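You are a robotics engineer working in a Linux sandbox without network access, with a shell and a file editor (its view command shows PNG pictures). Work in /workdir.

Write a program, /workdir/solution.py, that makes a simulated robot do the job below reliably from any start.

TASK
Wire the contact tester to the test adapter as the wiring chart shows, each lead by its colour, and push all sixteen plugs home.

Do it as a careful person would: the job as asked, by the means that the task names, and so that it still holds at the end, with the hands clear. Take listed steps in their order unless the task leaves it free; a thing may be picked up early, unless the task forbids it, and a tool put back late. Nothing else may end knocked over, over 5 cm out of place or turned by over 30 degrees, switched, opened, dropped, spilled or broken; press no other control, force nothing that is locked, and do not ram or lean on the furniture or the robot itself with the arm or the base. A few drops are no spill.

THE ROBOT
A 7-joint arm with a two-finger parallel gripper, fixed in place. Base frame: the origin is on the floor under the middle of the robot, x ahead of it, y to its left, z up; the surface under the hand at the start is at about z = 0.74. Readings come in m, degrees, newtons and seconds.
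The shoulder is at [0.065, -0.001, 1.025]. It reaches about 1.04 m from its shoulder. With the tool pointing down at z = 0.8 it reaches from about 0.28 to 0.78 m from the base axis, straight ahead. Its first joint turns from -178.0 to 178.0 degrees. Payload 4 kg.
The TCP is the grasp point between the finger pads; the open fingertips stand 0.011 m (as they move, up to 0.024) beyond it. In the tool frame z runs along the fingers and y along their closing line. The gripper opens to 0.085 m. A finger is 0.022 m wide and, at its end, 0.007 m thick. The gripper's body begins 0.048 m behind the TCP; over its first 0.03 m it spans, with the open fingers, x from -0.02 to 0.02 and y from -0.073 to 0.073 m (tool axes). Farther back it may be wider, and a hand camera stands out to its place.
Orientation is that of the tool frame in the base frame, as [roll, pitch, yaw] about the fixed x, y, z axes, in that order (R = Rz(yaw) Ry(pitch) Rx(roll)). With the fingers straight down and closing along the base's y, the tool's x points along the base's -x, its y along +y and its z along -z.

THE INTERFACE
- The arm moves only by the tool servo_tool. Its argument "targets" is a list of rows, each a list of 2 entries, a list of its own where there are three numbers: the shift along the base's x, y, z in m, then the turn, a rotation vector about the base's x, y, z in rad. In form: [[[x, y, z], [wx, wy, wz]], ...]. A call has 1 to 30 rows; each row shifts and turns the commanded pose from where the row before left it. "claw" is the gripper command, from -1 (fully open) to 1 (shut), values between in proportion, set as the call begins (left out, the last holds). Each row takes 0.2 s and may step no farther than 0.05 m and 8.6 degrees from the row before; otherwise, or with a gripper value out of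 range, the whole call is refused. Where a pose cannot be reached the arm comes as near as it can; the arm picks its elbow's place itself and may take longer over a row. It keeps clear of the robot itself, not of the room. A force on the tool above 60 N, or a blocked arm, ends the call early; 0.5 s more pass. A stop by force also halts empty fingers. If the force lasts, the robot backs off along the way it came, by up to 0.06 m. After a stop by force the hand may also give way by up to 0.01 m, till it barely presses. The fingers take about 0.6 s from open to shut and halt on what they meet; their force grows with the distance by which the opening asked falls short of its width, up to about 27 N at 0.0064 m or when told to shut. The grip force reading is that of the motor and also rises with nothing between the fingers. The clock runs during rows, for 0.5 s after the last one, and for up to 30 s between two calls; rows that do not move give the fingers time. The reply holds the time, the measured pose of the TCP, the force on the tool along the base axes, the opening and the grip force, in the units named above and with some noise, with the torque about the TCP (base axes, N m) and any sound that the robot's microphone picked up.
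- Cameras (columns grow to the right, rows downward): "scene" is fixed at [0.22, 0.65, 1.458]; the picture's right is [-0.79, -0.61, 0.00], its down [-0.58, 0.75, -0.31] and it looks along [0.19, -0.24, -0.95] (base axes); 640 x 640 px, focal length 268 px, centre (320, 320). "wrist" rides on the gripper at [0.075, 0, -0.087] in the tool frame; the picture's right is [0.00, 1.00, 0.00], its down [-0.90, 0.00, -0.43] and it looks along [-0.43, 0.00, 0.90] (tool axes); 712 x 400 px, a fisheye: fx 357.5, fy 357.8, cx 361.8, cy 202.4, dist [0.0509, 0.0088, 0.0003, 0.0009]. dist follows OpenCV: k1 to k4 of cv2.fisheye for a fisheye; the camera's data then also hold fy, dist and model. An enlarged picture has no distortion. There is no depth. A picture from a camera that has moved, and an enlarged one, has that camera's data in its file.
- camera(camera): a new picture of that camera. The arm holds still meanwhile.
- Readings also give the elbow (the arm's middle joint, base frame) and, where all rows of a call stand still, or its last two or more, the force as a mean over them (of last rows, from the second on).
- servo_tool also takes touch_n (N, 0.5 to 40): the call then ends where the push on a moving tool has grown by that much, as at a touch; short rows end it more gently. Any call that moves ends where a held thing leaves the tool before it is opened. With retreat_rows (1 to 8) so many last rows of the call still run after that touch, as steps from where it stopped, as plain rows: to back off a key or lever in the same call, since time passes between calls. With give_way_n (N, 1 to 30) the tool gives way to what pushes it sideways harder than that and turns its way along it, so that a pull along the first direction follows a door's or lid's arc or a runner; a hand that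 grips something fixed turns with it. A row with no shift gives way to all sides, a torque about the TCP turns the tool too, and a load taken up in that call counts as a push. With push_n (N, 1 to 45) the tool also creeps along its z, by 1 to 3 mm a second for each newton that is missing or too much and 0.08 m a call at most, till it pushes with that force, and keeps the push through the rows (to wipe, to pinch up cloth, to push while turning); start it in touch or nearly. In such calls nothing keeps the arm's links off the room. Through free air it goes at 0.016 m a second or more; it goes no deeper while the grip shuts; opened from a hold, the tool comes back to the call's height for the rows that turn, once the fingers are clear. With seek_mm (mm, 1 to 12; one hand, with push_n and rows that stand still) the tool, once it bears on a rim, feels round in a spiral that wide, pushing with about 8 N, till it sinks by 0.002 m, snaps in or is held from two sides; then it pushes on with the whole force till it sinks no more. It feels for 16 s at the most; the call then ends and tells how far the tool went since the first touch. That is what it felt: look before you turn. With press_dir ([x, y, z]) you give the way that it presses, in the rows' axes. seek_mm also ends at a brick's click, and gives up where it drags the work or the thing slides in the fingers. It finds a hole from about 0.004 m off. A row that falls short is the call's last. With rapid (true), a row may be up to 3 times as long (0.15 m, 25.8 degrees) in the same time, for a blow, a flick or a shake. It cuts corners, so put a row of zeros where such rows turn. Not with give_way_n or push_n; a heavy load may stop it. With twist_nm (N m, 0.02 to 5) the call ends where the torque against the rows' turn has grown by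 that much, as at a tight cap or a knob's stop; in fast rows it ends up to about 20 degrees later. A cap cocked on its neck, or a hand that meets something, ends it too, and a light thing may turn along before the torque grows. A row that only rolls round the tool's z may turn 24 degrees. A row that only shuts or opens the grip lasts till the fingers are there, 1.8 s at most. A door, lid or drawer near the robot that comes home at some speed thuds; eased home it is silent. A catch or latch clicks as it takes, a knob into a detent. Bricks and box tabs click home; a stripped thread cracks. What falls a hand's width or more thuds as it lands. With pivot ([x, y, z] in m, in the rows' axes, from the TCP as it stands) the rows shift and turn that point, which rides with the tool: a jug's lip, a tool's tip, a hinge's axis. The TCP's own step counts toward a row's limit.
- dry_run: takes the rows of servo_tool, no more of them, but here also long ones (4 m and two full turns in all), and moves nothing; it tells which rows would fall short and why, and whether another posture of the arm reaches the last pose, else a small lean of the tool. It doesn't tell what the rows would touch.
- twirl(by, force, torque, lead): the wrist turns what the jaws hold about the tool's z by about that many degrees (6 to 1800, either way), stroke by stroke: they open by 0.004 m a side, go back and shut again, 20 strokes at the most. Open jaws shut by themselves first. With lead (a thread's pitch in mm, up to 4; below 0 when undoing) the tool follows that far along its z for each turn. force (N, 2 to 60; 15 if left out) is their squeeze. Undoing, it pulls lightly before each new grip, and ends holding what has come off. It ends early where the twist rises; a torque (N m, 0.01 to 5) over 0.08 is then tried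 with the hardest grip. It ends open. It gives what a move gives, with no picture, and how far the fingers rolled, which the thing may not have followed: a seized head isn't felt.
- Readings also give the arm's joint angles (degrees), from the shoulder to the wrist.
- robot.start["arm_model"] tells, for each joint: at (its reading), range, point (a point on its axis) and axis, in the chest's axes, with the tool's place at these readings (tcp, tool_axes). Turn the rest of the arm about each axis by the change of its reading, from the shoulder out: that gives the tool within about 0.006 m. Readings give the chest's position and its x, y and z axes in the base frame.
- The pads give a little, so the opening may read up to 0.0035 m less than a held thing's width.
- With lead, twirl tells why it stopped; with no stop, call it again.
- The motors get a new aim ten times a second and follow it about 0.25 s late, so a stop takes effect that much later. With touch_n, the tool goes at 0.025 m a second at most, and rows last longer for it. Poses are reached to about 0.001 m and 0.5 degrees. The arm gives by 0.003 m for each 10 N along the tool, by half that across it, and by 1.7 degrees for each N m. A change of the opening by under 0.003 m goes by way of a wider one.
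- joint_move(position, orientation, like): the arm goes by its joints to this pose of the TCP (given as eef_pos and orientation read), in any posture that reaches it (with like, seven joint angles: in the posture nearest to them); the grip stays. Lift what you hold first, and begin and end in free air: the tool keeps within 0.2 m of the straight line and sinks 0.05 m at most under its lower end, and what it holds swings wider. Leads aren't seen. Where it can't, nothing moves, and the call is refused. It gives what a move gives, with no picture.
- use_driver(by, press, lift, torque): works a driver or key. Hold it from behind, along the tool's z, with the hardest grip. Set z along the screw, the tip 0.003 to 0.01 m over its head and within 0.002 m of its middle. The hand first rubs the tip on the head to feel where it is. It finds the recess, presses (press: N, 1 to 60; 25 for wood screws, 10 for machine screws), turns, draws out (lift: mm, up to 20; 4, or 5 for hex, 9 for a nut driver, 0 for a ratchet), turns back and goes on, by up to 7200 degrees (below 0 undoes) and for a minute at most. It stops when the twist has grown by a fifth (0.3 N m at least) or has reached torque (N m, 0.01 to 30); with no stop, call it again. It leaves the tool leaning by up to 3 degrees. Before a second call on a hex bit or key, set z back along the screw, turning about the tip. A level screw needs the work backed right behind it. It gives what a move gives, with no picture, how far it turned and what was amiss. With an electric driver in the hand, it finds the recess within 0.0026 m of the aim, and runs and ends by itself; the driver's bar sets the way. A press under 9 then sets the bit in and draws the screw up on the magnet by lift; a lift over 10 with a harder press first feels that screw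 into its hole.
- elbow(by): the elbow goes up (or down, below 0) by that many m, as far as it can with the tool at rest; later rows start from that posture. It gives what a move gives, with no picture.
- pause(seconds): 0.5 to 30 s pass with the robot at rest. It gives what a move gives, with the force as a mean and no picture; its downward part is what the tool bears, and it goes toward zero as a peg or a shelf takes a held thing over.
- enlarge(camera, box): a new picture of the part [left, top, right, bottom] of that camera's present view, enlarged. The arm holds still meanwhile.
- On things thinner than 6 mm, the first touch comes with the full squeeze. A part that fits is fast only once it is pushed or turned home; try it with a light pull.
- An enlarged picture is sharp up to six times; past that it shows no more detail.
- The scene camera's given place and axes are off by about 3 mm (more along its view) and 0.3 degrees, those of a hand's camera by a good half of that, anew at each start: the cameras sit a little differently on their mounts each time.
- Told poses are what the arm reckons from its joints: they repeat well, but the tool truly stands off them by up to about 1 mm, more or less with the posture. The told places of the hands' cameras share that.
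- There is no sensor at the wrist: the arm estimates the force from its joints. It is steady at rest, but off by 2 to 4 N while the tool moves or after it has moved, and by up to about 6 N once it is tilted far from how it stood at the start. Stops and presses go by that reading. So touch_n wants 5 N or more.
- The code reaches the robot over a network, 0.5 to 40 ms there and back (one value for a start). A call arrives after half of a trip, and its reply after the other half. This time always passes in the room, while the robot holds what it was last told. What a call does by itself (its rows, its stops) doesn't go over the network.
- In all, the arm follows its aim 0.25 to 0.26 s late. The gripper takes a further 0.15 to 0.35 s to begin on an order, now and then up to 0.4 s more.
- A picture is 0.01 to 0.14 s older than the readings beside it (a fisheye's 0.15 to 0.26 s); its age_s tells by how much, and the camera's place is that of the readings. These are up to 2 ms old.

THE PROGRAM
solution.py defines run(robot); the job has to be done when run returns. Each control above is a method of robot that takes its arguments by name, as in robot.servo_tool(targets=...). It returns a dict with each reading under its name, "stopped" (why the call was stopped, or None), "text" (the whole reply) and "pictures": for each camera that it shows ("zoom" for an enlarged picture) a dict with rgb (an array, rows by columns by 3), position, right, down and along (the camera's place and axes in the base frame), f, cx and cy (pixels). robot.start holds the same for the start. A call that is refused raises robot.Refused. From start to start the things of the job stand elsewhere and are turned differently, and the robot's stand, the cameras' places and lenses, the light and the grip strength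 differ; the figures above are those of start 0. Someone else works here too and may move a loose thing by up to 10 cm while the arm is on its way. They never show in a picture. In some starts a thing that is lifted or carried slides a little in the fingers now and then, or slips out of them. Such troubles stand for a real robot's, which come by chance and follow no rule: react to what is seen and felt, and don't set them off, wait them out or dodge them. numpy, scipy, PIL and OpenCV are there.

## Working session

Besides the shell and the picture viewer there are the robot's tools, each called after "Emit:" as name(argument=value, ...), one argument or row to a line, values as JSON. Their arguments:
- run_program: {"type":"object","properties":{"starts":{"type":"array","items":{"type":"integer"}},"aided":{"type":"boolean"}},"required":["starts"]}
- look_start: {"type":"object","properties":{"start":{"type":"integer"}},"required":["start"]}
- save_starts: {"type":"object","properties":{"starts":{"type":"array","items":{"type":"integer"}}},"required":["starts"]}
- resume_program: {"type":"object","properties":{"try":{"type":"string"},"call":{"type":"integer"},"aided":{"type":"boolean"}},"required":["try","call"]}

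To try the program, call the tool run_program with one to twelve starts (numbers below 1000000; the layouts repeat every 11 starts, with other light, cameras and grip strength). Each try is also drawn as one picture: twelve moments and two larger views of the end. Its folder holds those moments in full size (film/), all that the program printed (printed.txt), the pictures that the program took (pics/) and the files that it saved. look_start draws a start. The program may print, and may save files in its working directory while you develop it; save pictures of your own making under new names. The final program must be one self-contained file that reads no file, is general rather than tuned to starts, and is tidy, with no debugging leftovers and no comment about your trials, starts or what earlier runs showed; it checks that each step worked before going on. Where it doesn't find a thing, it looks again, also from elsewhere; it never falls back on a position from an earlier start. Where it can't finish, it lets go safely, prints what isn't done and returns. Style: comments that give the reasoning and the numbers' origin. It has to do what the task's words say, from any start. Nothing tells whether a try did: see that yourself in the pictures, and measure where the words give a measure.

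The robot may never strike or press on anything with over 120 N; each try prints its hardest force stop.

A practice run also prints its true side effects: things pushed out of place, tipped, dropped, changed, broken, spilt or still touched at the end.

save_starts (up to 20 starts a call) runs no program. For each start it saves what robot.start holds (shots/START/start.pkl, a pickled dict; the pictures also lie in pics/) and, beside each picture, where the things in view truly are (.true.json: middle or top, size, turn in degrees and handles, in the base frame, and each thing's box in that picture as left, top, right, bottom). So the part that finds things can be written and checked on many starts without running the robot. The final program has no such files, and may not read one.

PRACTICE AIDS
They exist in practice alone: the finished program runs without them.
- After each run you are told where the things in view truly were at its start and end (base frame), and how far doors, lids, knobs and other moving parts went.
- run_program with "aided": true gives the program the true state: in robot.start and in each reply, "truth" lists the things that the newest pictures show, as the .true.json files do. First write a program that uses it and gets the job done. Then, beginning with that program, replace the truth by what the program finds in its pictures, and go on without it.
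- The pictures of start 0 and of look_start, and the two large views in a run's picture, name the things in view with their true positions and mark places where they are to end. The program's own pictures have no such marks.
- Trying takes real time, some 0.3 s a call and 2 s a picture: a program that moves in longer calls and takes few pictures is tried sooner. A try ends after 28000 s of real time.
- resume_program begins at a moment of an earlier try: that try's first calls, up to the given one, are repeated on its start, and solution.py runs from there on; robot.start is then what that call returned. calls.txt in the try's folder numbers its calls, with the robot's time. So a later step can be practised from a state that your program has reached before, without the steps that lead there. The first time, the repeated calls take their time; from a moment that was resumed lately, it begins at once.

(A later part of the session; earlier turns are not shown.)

```bash
cd /workdir; cat src/25_see.py src/30_bench.py src/35_chart.py
```

```text
# ---------------------------------------------------------------------------
# Fitting by edges and by colours
# ---------------------------------------------------------------------------
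def climb(score, x, steps, halvings):
    """Pattern search for a maximum. `score` takes an array with a parameter set in each row."""
    moves = np.array(list(itertools.product((0, -1, 1), repeat=len(x))))
    moves = moves[np.count_nonzero(moves, axis=1) <= 3] * np.asarray(steps)
    for _ in range(halvings + 1):
        for _ in range(12):
            values = score(x + moves)
            x = x + moves[values.argmax()]
            if values.argmax() == 0:
                break
        moves = moves / 2
    return x, values.max()


def edge_map(view, sigma):
    """Colour gradients, scaled so that a step by a tenth of the brightness gives about 1."""
    gy, gx = np.gradient(blur(np.log(view.rgb + 25.0), sigma), axis=(0, 1))
    gain = np.float32(25 * np.hypot(sigma, 1))
    return gx * gain, gy * gain


def edge_support(view, edges, points, normals):
    """0 to 1 for each point: is there an edge across this (unit) normal in the picture?"""
    px = view.pixel(points)
    n = unit(view.pixel(points + 0.0005 * normals) - px).astype(np.float32)
    gx, gy = sample(edges[0], px), sample(edges[1], px)
    across = norm(gx * n[..., :1] + gy * n[..., 1:])
    along = norm(gy * n[..., :1] - gx * n[..., 1:])
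    strength = np.maximum(across - along, 0)
    return strength / (strength + 2)


def ramp(x, zero, one):
    return np.clip((x - zero) / (one - zero), 0, 1)


def in_sight(view):
    """1 where a wrist picture shows the room, 0 where the fingers are in the way."""
    mask = np.ones(view.rgb.shape[:2], np.float32)
    p, R = view.tool
    for box in finger_boxes(view.opening):
        px = view.pixel(p + box[CORNERS] @ R.T)
        cv2.fillConvexPoly(mask, cv2.convexHull(px.astype(np.int32)), 0)
    return cv2.erode(mask, np.ones((7, 7)))


def colour_gains(view):
    """The gains that put a picture in neutral light, judged by the bench's large surfaces."""
    surfaces = [((-0.40, -0.06), (-0.18, 0.28), 0, (107, 150, 154)),
                ((0.39, 0.72), (-0.18, 0.28), 0, (107, 150, 154)),
                ((-0.06, 0.39), (-0.19, -0.15), 0, (107, 150, 154)),
                ((-0.02, 0.145), (-0.11, 0.03), PANEL_Z, (218, 213, 199)),
                ((0.18, 0.345), (-0.11, 0.02), PANEL_Z, (160, 163, 177))]
    gains, weights = [np.zeros(3)], [1e-9]
    for xs, ys, z, colour in surfaces:
        points = np.column_stack(grid(np.arange(*xs, 0.004), np.arange(*ys, 0.004), [z]))
        px = view.pixel(points)
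        px = px[sample(view.known, px) > 0.99]
        if len(px) > 10:
            gains.append(np.log(colour / (np.median(sample(view.rgb, px), axis=0) + 0.5)))
            weights.append(float(len(px)) ** 2)
    return np.exp(np.average(gains, 0, weights)).astype(np.float32)


def paint_map(view, colour):
    """0 to 1 for each pixel: is it of this lead's colour? The plugs' sheen adds white, which
    leaves the hue as it is, so hue decides; white and black are the greyless extremes."""
    if not view.paints:
        view.known = in_sight(view)
        view.gains = colour_gains(view)
    if colour not in view.paints:
        neutral = blur(view.rgb, 0.8) * view.gains
        if colour == "white":       # the gains would tint what is overexposed
            neutral = np.minimum(neutral, 250 * view.gains.min())
        hue, saturation, value = cv2.split(cv2.cvtColor(neutral, cv2.COLOR_RGB2HSV))
        if colour == "white":       # the tester is cream: 9 % less blue than red
            red, _, blue = cv2.split(blur(neutral, 1) + 1)
            fit = ramp(value, 120, 145) * ramp(saturation, 0.2, 0.13) * ramp(blue / red, 0.935, 0.965)
        elif colour == "black":     # grey on top; its flanks mirror the mat, but darker than shadows
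            across = int(0.022 * view.f / view.place[2])
            shade = value / (cv2.morphologyEx(value, cv2.MORPH_CLOSE, np.ones((across, across))) + 1)
            fit = np.maximum(ramp(value, 120, 100) * ramp(saturation, 0.17, 0.1),
                             ramp(value, 110, 90) * ramp(saturation, 0.5, 0.4) * ramp(shade, 0.58, 0.48))
        else:
            low, high, pale = {"red": (-22, 10, 0.35), "orange": (12, 35, 0.45),
                               "yellow": (38, 68, 0.45), "green": (105, 162, 0.28),
                               "blue": (208, 242, 0.33), "purple": (250, 300, 0.28)}[colour]
            off = abs(wrap(hue - (low + high) / 2)) - (high - low) / 2
            fit = ramp(off, 2, -2) * ramp(saturation, pale - 0.06, pale + 0.06) * ramp(value, 35, 55)
        view.paints[colour] = (fit * view.known).astype(np.float32)
    return view.paints[colour]


# ---------------------------------------------------------------------------
# Finding the bench and calibrating the wrist camera on its sockets
# ---------------------------------------------------------------------------
MAT_HEIGHT = 0.74       # "about", says the job; the calibration refines it


def find_panel(picture):
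    """The bench's origin and frame, to about 1 cm, from the pattern of the sixteen rings in
    a scene picture."""
    cell, half = 0.003, 66      # a ring is 6 cells wide; the pattern fits in 132 cells

    def spots(rgb):
        light = np.log(rgb.astype(np.float32) + 15)
        return np.clip(blur(light, 1) - blur(light, 3.5), -0.25, 0.25)

    xs, ys = np.arange(-0.4, 1.1, cell), np.arange(-1.0, 1.0, cell)     # the arm's reach
    seen = spots(View(picture, *told_pose(picture)).plan(xs, ys, MAT_HEIGHT + PANEL_Z))

    def match(heading):
        frame = turn(np.radians(heading) * UP)
        pattern = np.full((2 * half, 2 * half, 3), (190, 190, 180), np.uint8)
        for socket, paint in zip(SOCKETS.values(), list(PAINTS.values()) + [(80, 80, 78)] * 8):
            at = ((frame @ (socket - PANEL_MIDDLE))[:2] / cell + half) * 16
            cv2.circle(pattern, at.astype(int).tolist(), int(RING_R / cell * 16), paint, -1,
                       cv2.LINE_AA, 4)
        _, score, _, (i, j) = cv2.minMaxLoc(cv2.matchTemplate(seen, spots(pattern), cv2.TM_CCORR))
        middle = np.array([xs[i + half], ys[j + half], MAT_HEIGHT + PANEL_Z])
        return score, heading, middle - frame @ PANEL_MIDDLE, frame

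    rough = max(match(heading) for heading in range(-180, 180, 3))[1]
    return max(match(rough + d) for d in np.arange(-2, 2.1, 0.5))[2:]


def find_ring(view, near, search):
    """The pixel of the socket whose ring lies within `search` of a point, or None."""
    cell = 0.00025
    offsets = np.arange(-round((search + 0.012) / cell), round((search + 0.012) / cell) + 1) * cell
    if not view.inside(near + level(np.arange(0, 360, 45.0)) * (search + 0.012)).all():
        return None
    patch = blur(np.log(view.plan(near[0] + offsets, near[1] + offsets, near[2]) + 20.0), 1)
    gy, gx = np.gradient(patch, axis=(0, 1))
    # Edge directions as doubled angles, so that light-to-dark and dark-to-light count alike.
    edges = np.sum((gx + 1j * gy) ** 2, axis=2)
    edges /= abs(edges) + 0.03 ** 2
    around = np.add.outer(1j * np.arange(-47, 48), np.arange(-47, 48)) * cell
    weight = np.exp(-((abs(around) - RING_R) / 0.0005) ** 2)
    circle = weight / weight.sum() * np.exp(2j * np.angle(around))
    fit = cv2.matchTemplate(*[np.dstack([a.real, a.imag]).astype(np.float32)
                              for a in (edges, circle)], cv2.TM_CCORR)
    if fit.max() < 0.55:        # under about three quarters of the rim are in sight
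        return None
    j, i = ndimage.center_of_mass(np.maximum(fit - 0.8 * fit.max(), 0))
    return view.pixel(near + [offsets[47] + i * cell, offsets[47] + j * cell, 0])


def camera_by_fingers(pictures, mount):
    """The camera's place in the tool frame, from the grey flanks of the wide open finger pads.
    They lie at x = 11 mm, from 1.6 to 6.5 mm behind the gripping faces, and are 37.5 mm long."""
    tip, face = fingertip(FULL_OPENING), 0.04265
    marks = [((0.011, side * (face + y), tip - z), EY) for side in (-1, 1)
             for y in (0.0016, 0.0065) for z in np.linspace(0.008, 0.035, 6)]
    marks += [((0.011, side * (face + y), tip - z), UP) for side in (-1, 1)
              for y in np.linspace(0.0022, 0.006, 4) for z in (0.0047, 0.0375)]
    points, normals = np.array(marks).transpose(1, 0, 2)
    views = [View(picture, *mount) for picture in pictures]

    def scorer(sigma):
        maps = [edge_map(view, sigma) for view in views]
        # An edge's normal in the picture is square to the edge and to the line of sight.
        across = unit(np.cross(np.cross(normals, EX), points - mount[0]))
        return lambda x: np.mean([edge_support(view, edges, points - x[:, None], across).mean(axis=1)
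                                  for view, edges in zip(views, maps)], axis=0)

    tries = np.column_stack(grid(*[np.arange(-0.006, 0.0061, 0.0005)] * 3))
    shift, value = climb(scorer(1.0), tries[scorer(2.0)(tries).argmax()], [0.0003] * 3, 3)
    log("fingers", mount[0], mount[0] + shift, value)  #D
    return mount[0] + shift


def adjust(arm, sightings):
    """Fits the bench's pose and the camera's aim to sightings (picture, socket, pixel). Each
    picture may be off a little by itself, as the arm is. Returns the median error in pixels."""
    origin, frame = arm.origin, arm.frame
    pictures = {id(picture): picture for picture, _, _ in sightings}

    def errors(x):
        arm.origin, arm.frame = origin + x[:3], turn(x[3] * UP) @ frame
        arm.mount = arm.mount[0], turn(x[4:7]) @ arm.told_mount[1]
        views = {key: arm.wrist_view(picture) for key, picture in pictures.items()}
        offsets = dict(zip(pictures, x[7:].reshape(-1, 3)))
        misses = [views[id(picture)].pixel(socket + offsets[id(picture)]) - px
                  for picture, socket, px in sightings]
        # Weighed against a pixel: 0.2 degrees of the told aim, 0.7 mm of the told place.
        return np.concatenate([*misses, x[4:7] / 0.0035, x[7:] / 0.0007])

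    best = least_squares(errors, np.zeros(7 + 3 * len(pictures)), x_scale=0.001, loss="soft_l1").x
    log("   offs", (best[4:] * 1000).round(1))  #D
    return np.median(norm(errors(best)[:2 * len(sightings)].reshape(-1, 2)))


def calibrate(arm, scene):
    """Sets the arm's bench frame and camera mount from views of the sockets."""
    arm.origin, arm.frame = find_panel(scene)
    sightings, pictures = [], []
    for heading, dip in [(140, 75), (90, 72), (40, 75)]:
        arm.travel([arm.viewpoint(PANEL_MIDDLE, 0.32, tool_axes(heading, dip), above=6)],
                   opening=FULL_OPENING, rest=2)
        pictures.append(arm.snap(PANEL_MIDDLE, 400))
        view = arm.wrist_view(pictures[-1])
        search = 0.005 if sightings else 0.018
        found = [(pictures[-1], socket, find_ring(view, socket, search)) for socket in SOCKETS.values()]
        sightings += [sighting for sighting in found if sighting[2] is not None]
        if len(sightings) < 8:
            raise Trouble("the sockets aren't where the scene camera suggested")
        adjust(arm, sightings)
    arm.mount = camera_by_fingers(pictures, arm.mount), arm.mount[1]
    error = adjust(arm, sightings)
    log("calib", len(sightings), error, arm.origin, heading_of(arm.frame[:, 0]), arm.shoulder)  #D
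    if len(sightings) < 24 or error > 1.5:
        raise Trouble("the wrist camera's views of the sockets don't agree")


# ---------------------------------------------------------------------------
# Reading the chart: two columns of four lines, each with digit, colour bar and letter
# ---------------------------------------------------------------------------
DIGIT_SHAPES = """
..#######  .+#####..  .+#####..  ..+#####.  +#######+  .+#####+.  #########  .+#####+.
#########  ####+####  ####.###+  ..######.  +###++++.  ####.###+  +++++####  ####+####
...+#####  ###+.+###  ###..+###  ..######.  +###++...  ###..+##+  .....###+  ###..+###
...+#####  .++..####  ....####.  .##+.###.  +#######+  ###+.++..  ....###+.  +#######+
....#####  ....###+.  ....####.  .##..###.  +##+.+###  #########  ...####..  +#######+
....#####  ..+####..  +++..+###  ###..###.  +++..+###  ###+.+###  ..####...  ###..+###
....#####  .####....  ###..+###  #########  ###+.+###  ###..+###  .+###....  ###..+###
....#####  .####++++  ####+####  #########  ####+###+  ####+###+  .####....  ####+####
....#####  +########  .+#####..  .....###.  .+#####+.  .+#####+.  .###+....  .+#####+."""
LETTER_SHAPES = """
.+#####..  ########.  .+#####+.  ########.  #########  #########  .+#####+.  ###...###
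.######+.  ###+.####  ####+####  ####+####  #####++++  #####++++  ####+####  ###+.+###
.###.###.  ###+.+###  ###+.+###  ###+.+###  ####+....  ####+....  ###+.+###  ###+.+###
.###.###.  ########.  ###+..+++  ###+..###  #####+++.  ########+  ###+.....  #########
+##+.###.  ########.  ###+.....  ###+..###  #########  #########  ###+.####  #########
+##+.###.  ###+.+###  ###+..###  ###+.+###  ####+....  ####+....  ###+.+###  ###+.+###
########+  ###+.+###  ###+.+###  ###+.+###  ####.....  ####+....  ###..+###  ###+.+###
###+.+###  ####+####  ####+####  ####+###+  ####+++++  ####+....  ####+####  ###+.+###
###...###  #######+.  .+#####+.  ########.  #########  ####+....  .+####+##  ###+..###"""


def best_order(misfits, limit):
    """Gives each row its own column, as every socket and every lead appears once on the chart."""
    rows, columns = linear_sum_assignment(misfits)
    log("chart", misfits[rows, columns].round(3), np.sort(misfits, axis=1)[:, 1].round(3))  #D
    if misfits[rows, columns].max() > limit:
        raise Trouble("the chart can't be read")
    return columns


def read_glyphs(ink, boxes, shapes):
    shapes = np.array([[[".+#".index(c) / 2 for c in word] for word in line.split()]
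                       for line in shapes.strip().splitlines()]).transpose(1, 0, 2)
    glyphs = np.array([cv2.resize(ink[y:y + h, x:x + w], (9, 9), interpolation=cv2.INTER_AREA)
                       for x, y, w, h in boxes])
    return best_order(np.mean((glyphs[:, None] - shapes) ** 2, axis=(2, 3)), 0.1)


def read_chart(view):
    """The two sockets of each lead, by its colour."""
    across, up = np.meshgrid(np.arange(-0.02, CHART_WIDTH + 0.02, 0.0005),
                             np.arange(CHART_HEIGHT, 0.03, -0.0005))
    points = CHART_CORNER + across[..., None] * EX + up[..., None] * CHART_UP
    sheet = blur(sample(view.rgb, view.pixel(points)), 1)
    sheet /= cv2.morphologyEx(sheet, cv2.MORPH_CLOSE, np.ones((45, 45))) + 1    # the paper becomes 1
    ink = ((sheet.max(axis=2) < 0.55) & view.inside(points, 5)).astype(np.float32)
    # The sockets' names are the only print that is about 20 mm wide and 38 mm tall, and they
    # stand in columns of four.
    boxes = [tuple(box[:4]) for box in cv2.connectedComponentsWithStats(ink.astype(np.uint8))[2]
             if 20 < box[2] < 54 and 64 < box[3] < 90]
    middles = np.array([x + w / 2 for x, _, w, _ in boxes])
    boxes = sorted(box for box, x in zip(boxes, middles) if np.sum(abs(middles - x) < 25) == 4)
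    if len(boxes) != 16:
        raise Trouble("the chart isn't wholly in sight")
    columns = [sorted(boxes[i:i + 4], key=lambda box: box[1]) for i in range(0, 16, 4)]
    digits, letters = columns[0] + columns[2], columns[1] + columns[3]
    bars = np.array([sheet[y + h * 3 // 4, x + w + 40:end - 40].mean(axis=0)
                     for (x, y, w, h), (end, *_) in zip(digits, letters)])
    colours = best_order(norm(bars[:, None] - np.array(list(PAINTS.values())) / 220), 0.35)
    return {list(PAINTS)[c]: ("12345678"[d], "ABCDEFGH"[a]) for c, d, a in zip(
        colours, read_glyphs(ink, digits, DIGIT_SHAPES), read_glyphs(ink, letters, LETTER_SHAPES))}
```

```bash
cd /workdir; cat src/40_plugs.py
```

```text
# ---------------------------------------------------------------------------
# Plugs in pictures
# ---------------------------------------------------------------------------
class Plug:
    """The middle of a plug's body, and the unit vector toward its pin."""

    def __init__(self, centre, axis, score=0.0):
        self.centre, self.axis, self.score = centre, axis, score

    def at(self, s):
        return self.centre + s * self.axis

    def gripped(self, p, R):
        """Its pose in the frame of a tool whose pads have centred it."""
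        return Plug((self.centre - p) @ R * [1, 0, 1], unit(self.axis @ R * [1, 0, 1]))

    def distance(self, points):
        q = points - self.centre
        return norm(q - np.clip(q @ self.axis, TAIL_END, PIN_END)[..., None] * self.axis)

    def __repr__(self): return "Plug(%s h%.0f up%.0f s%.2f)" % ((self.centre * 1000).round(1), heading_of(self.axis), np.degrees(np.arcsin(self.axis[2])), self.score)  #D


def score_of(plug):
    return plug.score


def probes(along, across):
    return np.array([(*s, side * w, side * d) for s in along for w, d in across for side in (-1, 1)])


# Where a plug's outline must (True) and mustn't show its colour. A place is given along the
# axis and across it, each as (multiple of the body's apparent half size, metres added).
OUTLINE = [(True, probes([(-0.6, 0), (-0.2, 0), (0.2, 0), (0.6, 0)], [(1, -0.0012), (0.3, 0)])),
           (False, probes([(-0.6, 0), (-0.2, 0), (0.2, 0), (0.6, 0)], [(1, 0.0014)])),
           (True, probes([(1, -0.0015), (-1, 0.002)], [(0.5, 0)])),
           (False, probes([(1, 0.0015), (1, 0.004)], [(0, 0.0034)])),       # beside the pin
           (True, probes([(0, -0.021), (0, -0.024)], [(0, 0.002)])),        # the tail
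           (False, probes([(-1, -0.003), (-1, -0.007)], [(0, 0.006)])),
           (True, probes([(0, -0.029), (0, -0.032), (0, -0.036)], [(0, 0)]))]   # the wire


def plug_scorer(views, colour):
    """A function of centres and axes that tells how well (0 to 1) the views show such a plug."""
    maps = []
    for view in views:
        # Where another lead lies, this one may be under it. White and black have look-alikes.
        others = np.max([paint_map(view, other) for other in PAINTS
                         if other not in (colour, "white", "black")], axis=0)
        uncovered = view.known * (1 - cv2.dilate(others, np.ones((3, 3))))
        paint = blur(paint_map(view, colour), 0.0006 * view.f / view.place[2])
        maps.append(np.dstack([paint * uncovered, uncovered, view.known]))
    table = np.vstack([places for _, places in OUTLINE])
    cuts = np.cumsum([0] + [len(places) for _, places in OUTLINE[:-1]])
    wanted = np.array([present for present, _ in OUTLINE])

    def score(centres, axes, least_views=2):
        total, count = 0.0, 0.0
        side = unit(np.cross(NEARLY_UP, axes))     # plugs come to rest on a flat
        for view, image in zip(views, maps):
            sight = unit(centres - view.place)
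            across = np.cross(axes, sight)
            sine, across = np.maximum(norm(across), 0.3), unit(across)
            width = BODY_ROUND + (BODY_SIDE - BODY_ROUND) * (
                abs(dot(across, side)) + abs(dot(across, np.cross(axes, side))))
            length = BODY_HALF - BODY_ROUND + (
                BODY_ROUND + (width - BODY_ROUND) * abs(dot(axes, sight))) / sine
            s = table[:, 0] * length[:, None] + table[:, 1]
            w = table[:, 2] * width[:, None] + table[:, 3]
            points = centres[:, None] + s[..., None] * axes[:, None] + w[..., None] * across[:, None]
            seen = sample(image, view.pixel(points))
            sums = np.add.reduceat(seen, cuts, axis=1)
            share = np.minimum((sums[..., 0] + 0.05) / (sums[..., 1] + 0.1), 1)
            fit = np.prod(0.1 + 0.9 * np.where(wanted, share, 1 - share), axis=1) ** 0.5
            weight = ramp(seen[..., 2].mean(axis=1), 0.7, 0.9)
            total, count = total + weight * np.log(fit), count + weight
        return np.exp(total / (count + 1e-6)) * ramp(count, least_views - 1, least_views)

    return score


def sunk(centres, axes):
    """How deep plugs in these poses would stick in the fixed things."""
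    s, radius = np.array([(PIN_END, 0.001), (0.012, BODY_SIDE), (-0.012, BODY_SIDE), (TAIL_END, 0.002)]).T
    return np.max(radius - room_at(centres[:, None] + s[:, None] * axes[:, None]), axis=1)


def refine_plug(score, plug, reach=0.002):
    """The best pose near a guess. Height and tilt show only weakly from above, and pin up looks
    much like pin down. So what is usual wins a close call: lying flat, else hanging pin down."""
    def fit(axis):
        side = unit(np.cross(NEARLY_UP, axis))
        swings = np.array([side, np.cross(axis, side)])

        def merit(x):
            centres, axes = x[:, :3], unit(axis + x[:, 3:] @ swings)
            return (score(centres, axes) * ramp(sunk(centres, axes), 0.012, 0.001)
                    - 0.15 * np.maximum(axes[:, 2], 0))

        x, value = climb(merit, np.append(plug.centre, [0, 0]), [reach, reach, 2 * reach, 0.1, 0.2], 3)
        return Plug(x[:3], unit(axis + x[3:] @ swings), value)

    plug = max(fit(plug.axis), fit(unit(level(heading_of(plug.axis)) - 0.6 * UP)), key=score_of)
    z = BODY_SIDE + PANEL_Z * (plug.centre[2] > PANEL_Z)
    if abs(plug.centre[2] - z) < 0.01 and abs(plug.axis[2]) < 0.6:
        x, value = climb(lambda x: score(np.insert(x[:, :2], 2, z, axis=1), level(x[:, 2])),
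                         np.append(plug.centre[:2], heading_of(plug.axis)), [reach, reach, 6], 3)
        if value > plug.score - 0.05:
            return Plug(np.append(x[:2], z), level(x[2]), value)
    return plug


def find_plugs(views, colour):
    """The loose plugs of a colour that two or more views show, in any pose, the best first."""
    score, guesses = plug_scorer(views, colour), []
    view = views[0]
    mask = cv2.morphologyEx((paint_map(view, colour) > 0.5).astype(np.uint8), cv2.MORPH_CLOSE,
                            np.ones((3, 3)))
    depth = cv2.distanceTransform(mask, cv2.DIST_L2, 5)
    scale = view.f * abs(view.axes[2, 2]) / view.place[2]   # pixels per metre on the mat
    # A plug is a patch too thick for a wire and too thin for a box or the chart.
    thick = (depth > 0.0033 * scale) & (ndimage.maximum_filter(depth, int(0.02 * scale)) < 0.017 * scale)
    peaks = blur(depth * thick, 0.005 * scale)
    rows, columns = np.nonzero(thick & (peaks == ndimage.maximum_filter(peaks, int(0.012 * scale))))
    heading, rise = grid(np.arange(0, 360, 12.0), np.radians([-80, -60, -40, -20, 0, 20, 45]))
    axes = np.tile(level(heading) * np.cos(rise)[:, None] + UP * np.sin(rise)[:, None], (4, 1))
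    shifts = np.repeat([-0.006, -0.002, 0.002, 0.006], len(heading))[:, None] * axes
    solid = [blur(paint_map(v, colour), 0.003 * scale) + 0.6 * (1 - v.known) for v in views[1:]]
    spots = np.column_stack([columns, rows]) + 0.5
    pairs = spots[depth[rows, columns] > 0.0105 * scale]    # as wide as two plugs side by side
    spots = np.vstack([spots] + [pairs + BODY_SIDE * scale * level(h)[:2] for h in range(0, 360, 60)])
    for spot in spots[np.unique(spots // (0.006 * scale), axis=0, return_index=True)[1]]:
        line = view.at_height(spot, np.arange(-0.3, 0.14, 0.003))
        agree = np.mean([sample(image, v.pixel(line)) for v, image in zip(views[1:], solid)], axis=0)
        agree *= room_at(line) > -0.003
        tops = np.nonzero((agree == ndimage.maximum_filter(agree, 9)) & (agree > 0.55))[0]
        for centre in line[tops[np.argsort(-agree[tops])[:3]]]:
            values = score(centre + shifts, axes) * ramp(sunk(centre + shifts, axes), 0.016, 0.005)
            best = values.argmax()
            guesses.append(Plug(centre + shifts[best], axes[best], values[best]))
    guesses = sorted(guesses, key=score_of, reverse=True)[:12]
    found, plugs = [refine_plug(score, guess) for guess in guesses if guess.score > 0.15], []
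    for plug in sorted(found, key=score_of, reverse=True):
        # A patch in a picture can belong to one plug only.
        if plug.score > 0.4 and all(norm(v.pixel(plug.centre) - v.pixel(other.centre)) > 0.008 * scale
                                    for other in plugs for v in views):
            plugs.append(plug)
    return plugs


def in_the_open(points):
    """Do they lie on the mat beside the boxes?"""
    x, z = points[..., 0], points[..., 2]
    return (z > 0) & (z < 0.045) & ((x < TESTER[0]) | (x > ADAPTER[3]))


def lying_points(views, colours, bodies=False):
    """Points of these leads where they lie on the mat, or just of the tops of their plugs' bodies.
    Only what all views show in the same place counts, which leaves out wires in the air."""
    xs, ys = np.arange(MAT[0], MAT[3], 0.0015), np.arange(MAT[1], MAT[4], 0.0015)
    z, grow = (BODY_SIDE, 1) if bodies else (0.002, 2)
    leads = [view.plan(xs, ys, z, np.max([paint_map(view, colour) for colour in colours], axis=0))
             for view in views]
    lead = np.array([cv2.dilate(image, np.ones((grow, grow))) > 0.5 for image in leads])
    known = np.array([view.plan(xs, ys, z, view.known) > 0.99 for view in views])
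    mask = (np.all(lead | ~known, axis=0) & known.any(axis=0)).astype(np.uint8)
    if bodies:
        mask = cv2.morphologyEx(mask, cv2.MORPH_OPEN, cv2.getStructuringElement(cv2.MORPH_ELLIPSE, (7, 7)))
    j, i = np.nonzero(mask[::2, ::2])
    points = np.column_stack([xs[2 * i], ys[2 * j], np.full(len(i), 2 * z - 0.001)])
    return points[room_at(points + 0.01 * UP) > 0.002]


class Clutter:
    """Points of the wires and of the plugs that lie on the mat."""

    def __init__(self, views):
        self.wires = lying_points(views, PAINTS)
        # Pins have no colour to go by, so they are added to the plugs that are recognised.
        pins = [plug.at(np.arange(0.018, PIN_END, 0.002)[:, None]) + 0.002 * UP for colour in PAINTS
                for plug in find_plugs(views, colour)[:2] if in_the_open(plug.centre)]
        self.plugs = np.vstack([lying_points(views, PAINTS, bodies=True)] + pins)

    def around(self, plug):
        """Wire points and plug points, without those of this plug and of its wire's start."""
        stub = Plug(plug.at(-0.03), plug.axis)
        return [points[(plug.distance(points) > 0.0105) & (stub.distance(points) > 0.007)]
                for points in (self.wires, self.plugs)]


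def lies_on(view, upper, lower):
    """Does the lead of one colour interrupt that of another, somewhere on the open mat?"""
    scale = view.scale(view.at_height(view.centre, 0.0))
    top, bottom = (blur(paint_map(view, colour), 0.0007 * scale) for colour in (upper, lower))
    unlike = [norm(view.rgb * view.gains - PAINTS[colour]) for colour in (upper, lower)]
    points = view.at_height(np.argwhere((top > 0.5) & (unlike[0] < unlike[1]))[:, ::-1] + 0.5, 0.005)
    points = points[in_the_open(points) & (room_at(points) > 0)]
    # From a crossing, each of them runs on straight to both sides.
    for image, steps, least in [(top, [-5, -3, 3, 5], 0.35), (bottom, [-12, -9, -6, 6, 9, 12], 0.6)]:
        if len(points):
            arms = np.array(steps)[:, None, None, None] / 1000 * level(np.arange(0, 180, 10.0))[:, None]
            points = points[sample(image, view.pixel(points + arms)).min(axis=0).max(axis=0) > least]
    lies_on.last = len(points) / scale ** 2 * 1e6  #D
    return len(points) > (0.0017 * scale) ** 2      # two wires cross in a patch 3 mm square


def pitched(pitch):
    """Tool-frame unit vector, `pitch` degrees from the tool's z toward its x."""
    return level(pitch)[..., [1, 2, 0]]


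def pitch_of(held):
    return np.degrees(np.arctan2(held.axis[0], held.axis[2]))


def outline_of(*parts):
    """Parts of a plug's outline, as points on spheres: (along the axis, radius, bearing from the
    pin, share of the body's flats, weight)."""
    end = BODY_HALF - BODY_ROUND
    halves = {
        "pin": [(PIN_END - 0.0016, 0.0015, b, 0, 3) for b in (8, 25, 45)]
        + [(s, 0.0019, 90, 0, 1) for s in (0.025, 0.0275, 0.030)],
        "ends": [(end, BODY_ROUND, 0.01, share, 3) for share in (0.4, 0.7, 1)]
        + [(np.sign(90 - b) * end, BODY_ROUND, b, 1, 2) for b in (20, 45, 130, 150)],
        "flanks": [(s, BODY_ROUND, 90, 1, 1) for s in np.linspace(-0.01, 0.01, 5)],
        "tail": [(s, np.interp(s, (TAIL_END, -BODY_HALF), (0.00275, 0.0045)), 100, 0, 1.5)
                 for s in (-0.0205, -0.0225, -0.0245)]}
    half = np.vstack([halves[part] for part in parts])
    return np.vstack([half, half * [1, 1, -1, 1, 1]]).T[..., None]


def outline_scorer(view, edges, outline):
    """A function that tells how much (0 to 1) of a plug's outline the view shows. It takes centres,
    axes and how far (degrees) the flats are rolled from facing along `facing`."""
    s, radius, bearing, share, weight = outline
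    ahead, aside = np.cos(np.radians(bearing)), np.sin(np.radians(bearing))

    def score(centres, axes, roll, facing):
        centre, axis = centres[:, None], axes[:, None]
        sight = unit(centre + s * axis - view.place)
        across = unit(np.cross(sight, axis))
        normals = ahead * np.cross(across, sight) + aside * across
        toward = unit(np.cross(facing, axis))
        side = np.cross(axis, toward)
        flats = [np.cos(a) * toward + np.sin(a) * side for a in np.radians([roll, roll + 90])]
        corner = (BODY_SIDE - BODY_ROUND) * sum(np.sign(dot(normals, n))[..., None] * n for n in flats)
        corner = (share > 0) * (corner - (1 - share) * dot(corner, side)[..., None] * side)
        points = centre + s * axis + corner + radius * normals
        return edge_support(view, edges, points, normals) @ weight[:, 0] / weight.sum()

    return score


def sharpen_plug(views, plug):
    """A loose plug's pose by its edges. Colour alone leaves its height open by up to 1 cm."""
    outline = outline_of("pin", "ends", "flanks", "tail")
    coarse, fine = ([outline_scorer(view, edge_map(view, max(0.8, sharpness * view.scale(plug.centre))),
                                    outline) for view in views] for sharpness in (0.0007, 0.0003))

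    def fit(start, roll, scorers, steps, halvings):
        sight = unit(sum(unit(view.place - start.centre) for view in views))
        side = unit(np.cross(sight, start.axis))
        shifts = np.array([side, np.cross(sight, side), sight])
        swings = np.array([side, np.cross(start.axis, side)])

        def pose(x):
            return start.centre + x[..., :3] @ shifts, unit(start.axis + x[..., 3:] @ swings)

        def merit(x):
            fits = [score(*pose(x), roll, NEARLY_UP) for score in scorers]
            return np.mean(fits, axis=0) * ramp(sunk(*pose(x)), 0.02, 0.0015)

        x, value = climb(merit, np.zeros(5), steps, halvings)
        return Plug(*pose(x), value), roll

    starts = [plug]
    if 0 < plug.centre[2] < 0.045:      # it may just as well lie on the mat
        for z, slope in [(0.0075, 0.05), (0.012, 0.25)]:
            centre = np.mean([view.at_height(view.pixel(plug.centre), z) for view in views], axis=0)
            starts.append(Plug(centre, unit(level(heading_of(plug.axis)) - slope * UP)))
    rough = sorted((fit(start, roll, coarse, [0.0007, 0.0007, 0.002, 0.03, 0.1], 0)
                    for start in starts for roll in (0, 25, -25, 45)), key=lambda result: result[0].score)
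    best = max((fit(start, roll, fine, [0.0003, 0.0003, 0.001, 0.015, 0.05], 1)[0]
                for start, roll in rough[-4:]), key=score_of)
    log("  sharp", plug, best)  #D
    if best.score < 0.45:
        return plug
    if abs(best.centre[2] - BODY_SIDE) < 0.002 and abs(best.axis[2]) < 0.14:    # twice the fit's error
        return Plug(np.append(best.centre[:2], BODY_SIDE), level(heading_of(best.axis)), plug.score)
    return Plug(best.centre, best.axis, plug.score)


def plainly_outlined(views, plug):
    """Do the views show the edges of both pin and body? This second opinion helps where the colour
    misleads, as where two plugs touch. The limits lie between what plugs and look-alikes reach."""
    side, fits = unit(np.cross(NEARLY_UP, plug.axis)), []
    along, aside, swing = (a[:, None] for a in grid(
        [-0.001, 0, 0.001], np.linspace(-0.0012, 0.0012, 7), np.linspace(-0.06, 0.06, 5)))
    poses = plug.centre + along * plug.axis + aside * side, unit(plug.axis + swing * side)
    for view in views:
        edges = edge_map(view, 0.8)
        both = np.array([outline_scorer(view, edges, outline_of(*parts))(*poses, 0, NEARLY_UP)
                         for parts in (["pin"], ["ends", "flanks", "tail"])])
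        fits.append(both[:, both.sum(axis=0).argmax()])
    return bool(np.all(np.mean(fits, axis=0) > (0.58, 0.48)))


def held_scorer(view, sharpness, parts=("pin", "ends", "tail")):
    """Like outline_scorer, for a plug between the pads (they hide its flanks), with poses in the
    tool frame and edges blurred by `sharpness` (m)."""
    p, R = view.tool
    edges = edge_map(view, sharpness * view.scale(p + 0.02 * R[:, 2]))
    score = outline_scorer(view, edges, outline_of(*parts))
    return lambda centres, axes, roll: score(p + centres @ R.T, axes @ R.T, roll, R[:, 1])


def measure_held(view, guess, play):
    """The pose of the held plug in the tool frame. The pads leave it two shifts and a swivel;
    the place of its tip and the apparent lengths of pin and body fix these. `play` scales how
    far from the guess it is sought: 1 is 5 mm and 8 degrees."""
    p, R = view.tool
    eye, start = (view.place - p) @ R, guess.at(PIN_END)
    away = unit((start - eye) * [1, 0, 1])
    doubt = np.array([0.012, 0.004, 8, 0.003, 0.2]) * play
    coarse, fine = held_scorer(view, 0.00035), held_scorer(view, 0.00013)

    def pose(x):
        tip = start + x[:, :1] * np.cross(EY, away) + x[:, 1:2] * away + x[:, 3:4] * EY
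        axis = unit(pitched(pitch_of(guess) + x[:, 2]) + (guess.axis[1] + x[:, 4:]) * EY)
        return tip - PIN_END * axis, axis

    def merit(score, roll):
        return lambda x: score(*pose(x), roll) - 0.02 * norm(x / doubt) ** 2

    tries = np.column_stack(grid(*[np.arange(-round(n * play), round(n * play) + 1) * step for n, step
                                   in [(10, 0.0005), (2, 0.002), (3, 2.5)]], [0], [0]))
    results = []
    for roll in rolls(view.opening):
        for x in tries[np.argsort(-merit(coarse, roll)(tries))[:6]]:
            x, _ = climb(merit(coarse, roll), x, [0.0002, 0.0007, 1.2, 0.0003, 0.01], 0)
            results.append(climb(merit(fine, roll), x, [0.0001, 0.0005, 0.9, 0.0001, 0.004], 2))
    x, value = max(results, key=lambda result: result[1])
    return Plug(*(a[0] for a in pose(x[None])), value)


def rolls(opening):
    """How far a plug may be turned from lying flat against the pads, if it holds them so far apart."""
    width = (opening / 2 - BODY_ROUND) / (BODY_SIDE - BODY_ROUND)
    roll = 45 - np.degrees(np.arccos(np.clip(width, 1, np.sqrt(2)) / np.sqrt(2)))
    return (roll, -roll) if roll > 10 else (0,)


def search_held(view):
    """The pose of a plug that may sit anywhere between the pads."""
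    x, z, pitch = grid(np.arange(-0.02, 0.015, 0.0008), np.arange(0.004, 0.034, 0.004), np.arange(-18, 125, 4.0))
    centres, axes = np.column_stack([x, 0 * x, z]), pitched(pitch)
    values = held_scorer(view, 0.00045)(centres, axes, rolls(view.opening)[0])
    bests = [np.argmax(values * (pitch // 27 == band)) for band in np.unique(pitch // 27)]
    return max((measure_held(view, Plug(centres[i], axes[i]), 0.8) for i in bests), key=score_of)


def has_moved(view, before, now):
    """Does the held plug's body bear out its new pose? A wire across the pin can fake a move."""
    score, play = held_scorer(view, 0.00016, ("ends", "tail")), np.linspace(-3e-4, 3e-4, 5)[:, None] * EY
    old, new = (max(score(plug.centre + play, plug.axis + 0 * play, roll).max()
                    for roll in rolls(view.opening)) for plug in (before, now))
    log("  body", old, new)  #D
    return new > old + np.interp(new, (0.55, 0.7), (0.25, 0.1))


def wire_across(view, socket):
    """Does a wire cross the bare panel round a socket's ring? The held pin hides the far side."""
    edges = edge_map(view, 0.0003 * view.scale(socket))
    px = view.pixel(socket + (RING_R + 0.002) * level(heading_of(view.place - socket) + np.arange(-150, 151)))
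    return np.hypot(*(norm(sample(gradient, px)) for gradient in edges)).max() > 3.5


GAPS = np.arange(-0.001, 0.014, 0.00025)    # under a standing plug; it pops out at about 11 mm
HOME_GAP = 0.0011       # a close view is good to 0.3 mm; a pinched wire leaves 2 mm or more


def seat_profile(view, socket, play):
    """How well a view shows a plug standing in a socket with each of the GAPS under its body, and
    how well it shows the ring. The plug is measured against that ring, which is sought within
    `play`, so that the camera's own error drops out."""
    edges = edge_map(view, max(0.8, 0.0002 * view.scale(socket)))
    toward = unit((view.place - socket) * [1, 1, 0])
    aside = np.cross(UP, toward)
    rim = level(heading_of(toward) + np.arange(-120, 121, 8.0))     # the plug hides the rest

    def ring(shifts):
        centres = socket + np.insert(shifts, 2, 0, axis=1)[:, None]
        return (edge_support(view, edges, centres + RING_R * rim, rim).mean(axis=1)
                - 0.1 * (norm(shifts) / play) ** 2)

    shifts = np.column_stack(grid(*[np.arange(-play, play, 0.0004)] * 2))
    shift, ring_fit = climb(ring, shifts[ring(shifts).argmax()], [0.0002] * 2, 1)
    gap, sway = grid(GAPS, [-0.0004, -0.0002, 0, 0.0002, 0.0004])
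    centres = socket + np.append(shift, BODY_HALF) + gap[:, None] * UP + sway[:, None] * aside
    score = outline_scorer(view, edges, outline_of("ends", "flanks", "tail"))
    fits = [score(centres, 0 * centres - UP, roll, aside) for roll in (0, 8, -8, 18, -18, 30, -30, 45)]
    seat_profile.last = shift  #D
    return np.max(fits, axis=0).reshape(len(GAPS), -1).max(axis=1), ring_fit


def standing_gap(views, socket, colour):
    """The gap under the plug of this colour in a socket, or infinity if the views show too little
    of it. A view counts as far as it is from the side and shows ring, outline and colour."""
    total, evidence = 0.0, 0.0
    for view in views:
        upper = view.pixel(socket + np.linspace(0.02, 0.04, 5)[:, None] * UP)
        weight = (ramp(sample(paint_map(view, colour), upper).mean(), 0.1, 0.5)
                  * ramp(norm(unit(socket - view.place)[:2]), 0.35, 0.6)
                  * sample(view.known, view.pixel(socket[None]))[0])
        if weight > 0:
            profile, ring_fit = seat_profile(view, socket, 0.003)
            weight *= ramp(ring_fit, 0.45, 0.65) * ramp(profile.max(), 0.4, 0.55)
            total, evidence = total + weight * profile, evidence + weight
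    return GAPS[np.argmax(total)] if evidence > 1.1 else np.inf
```

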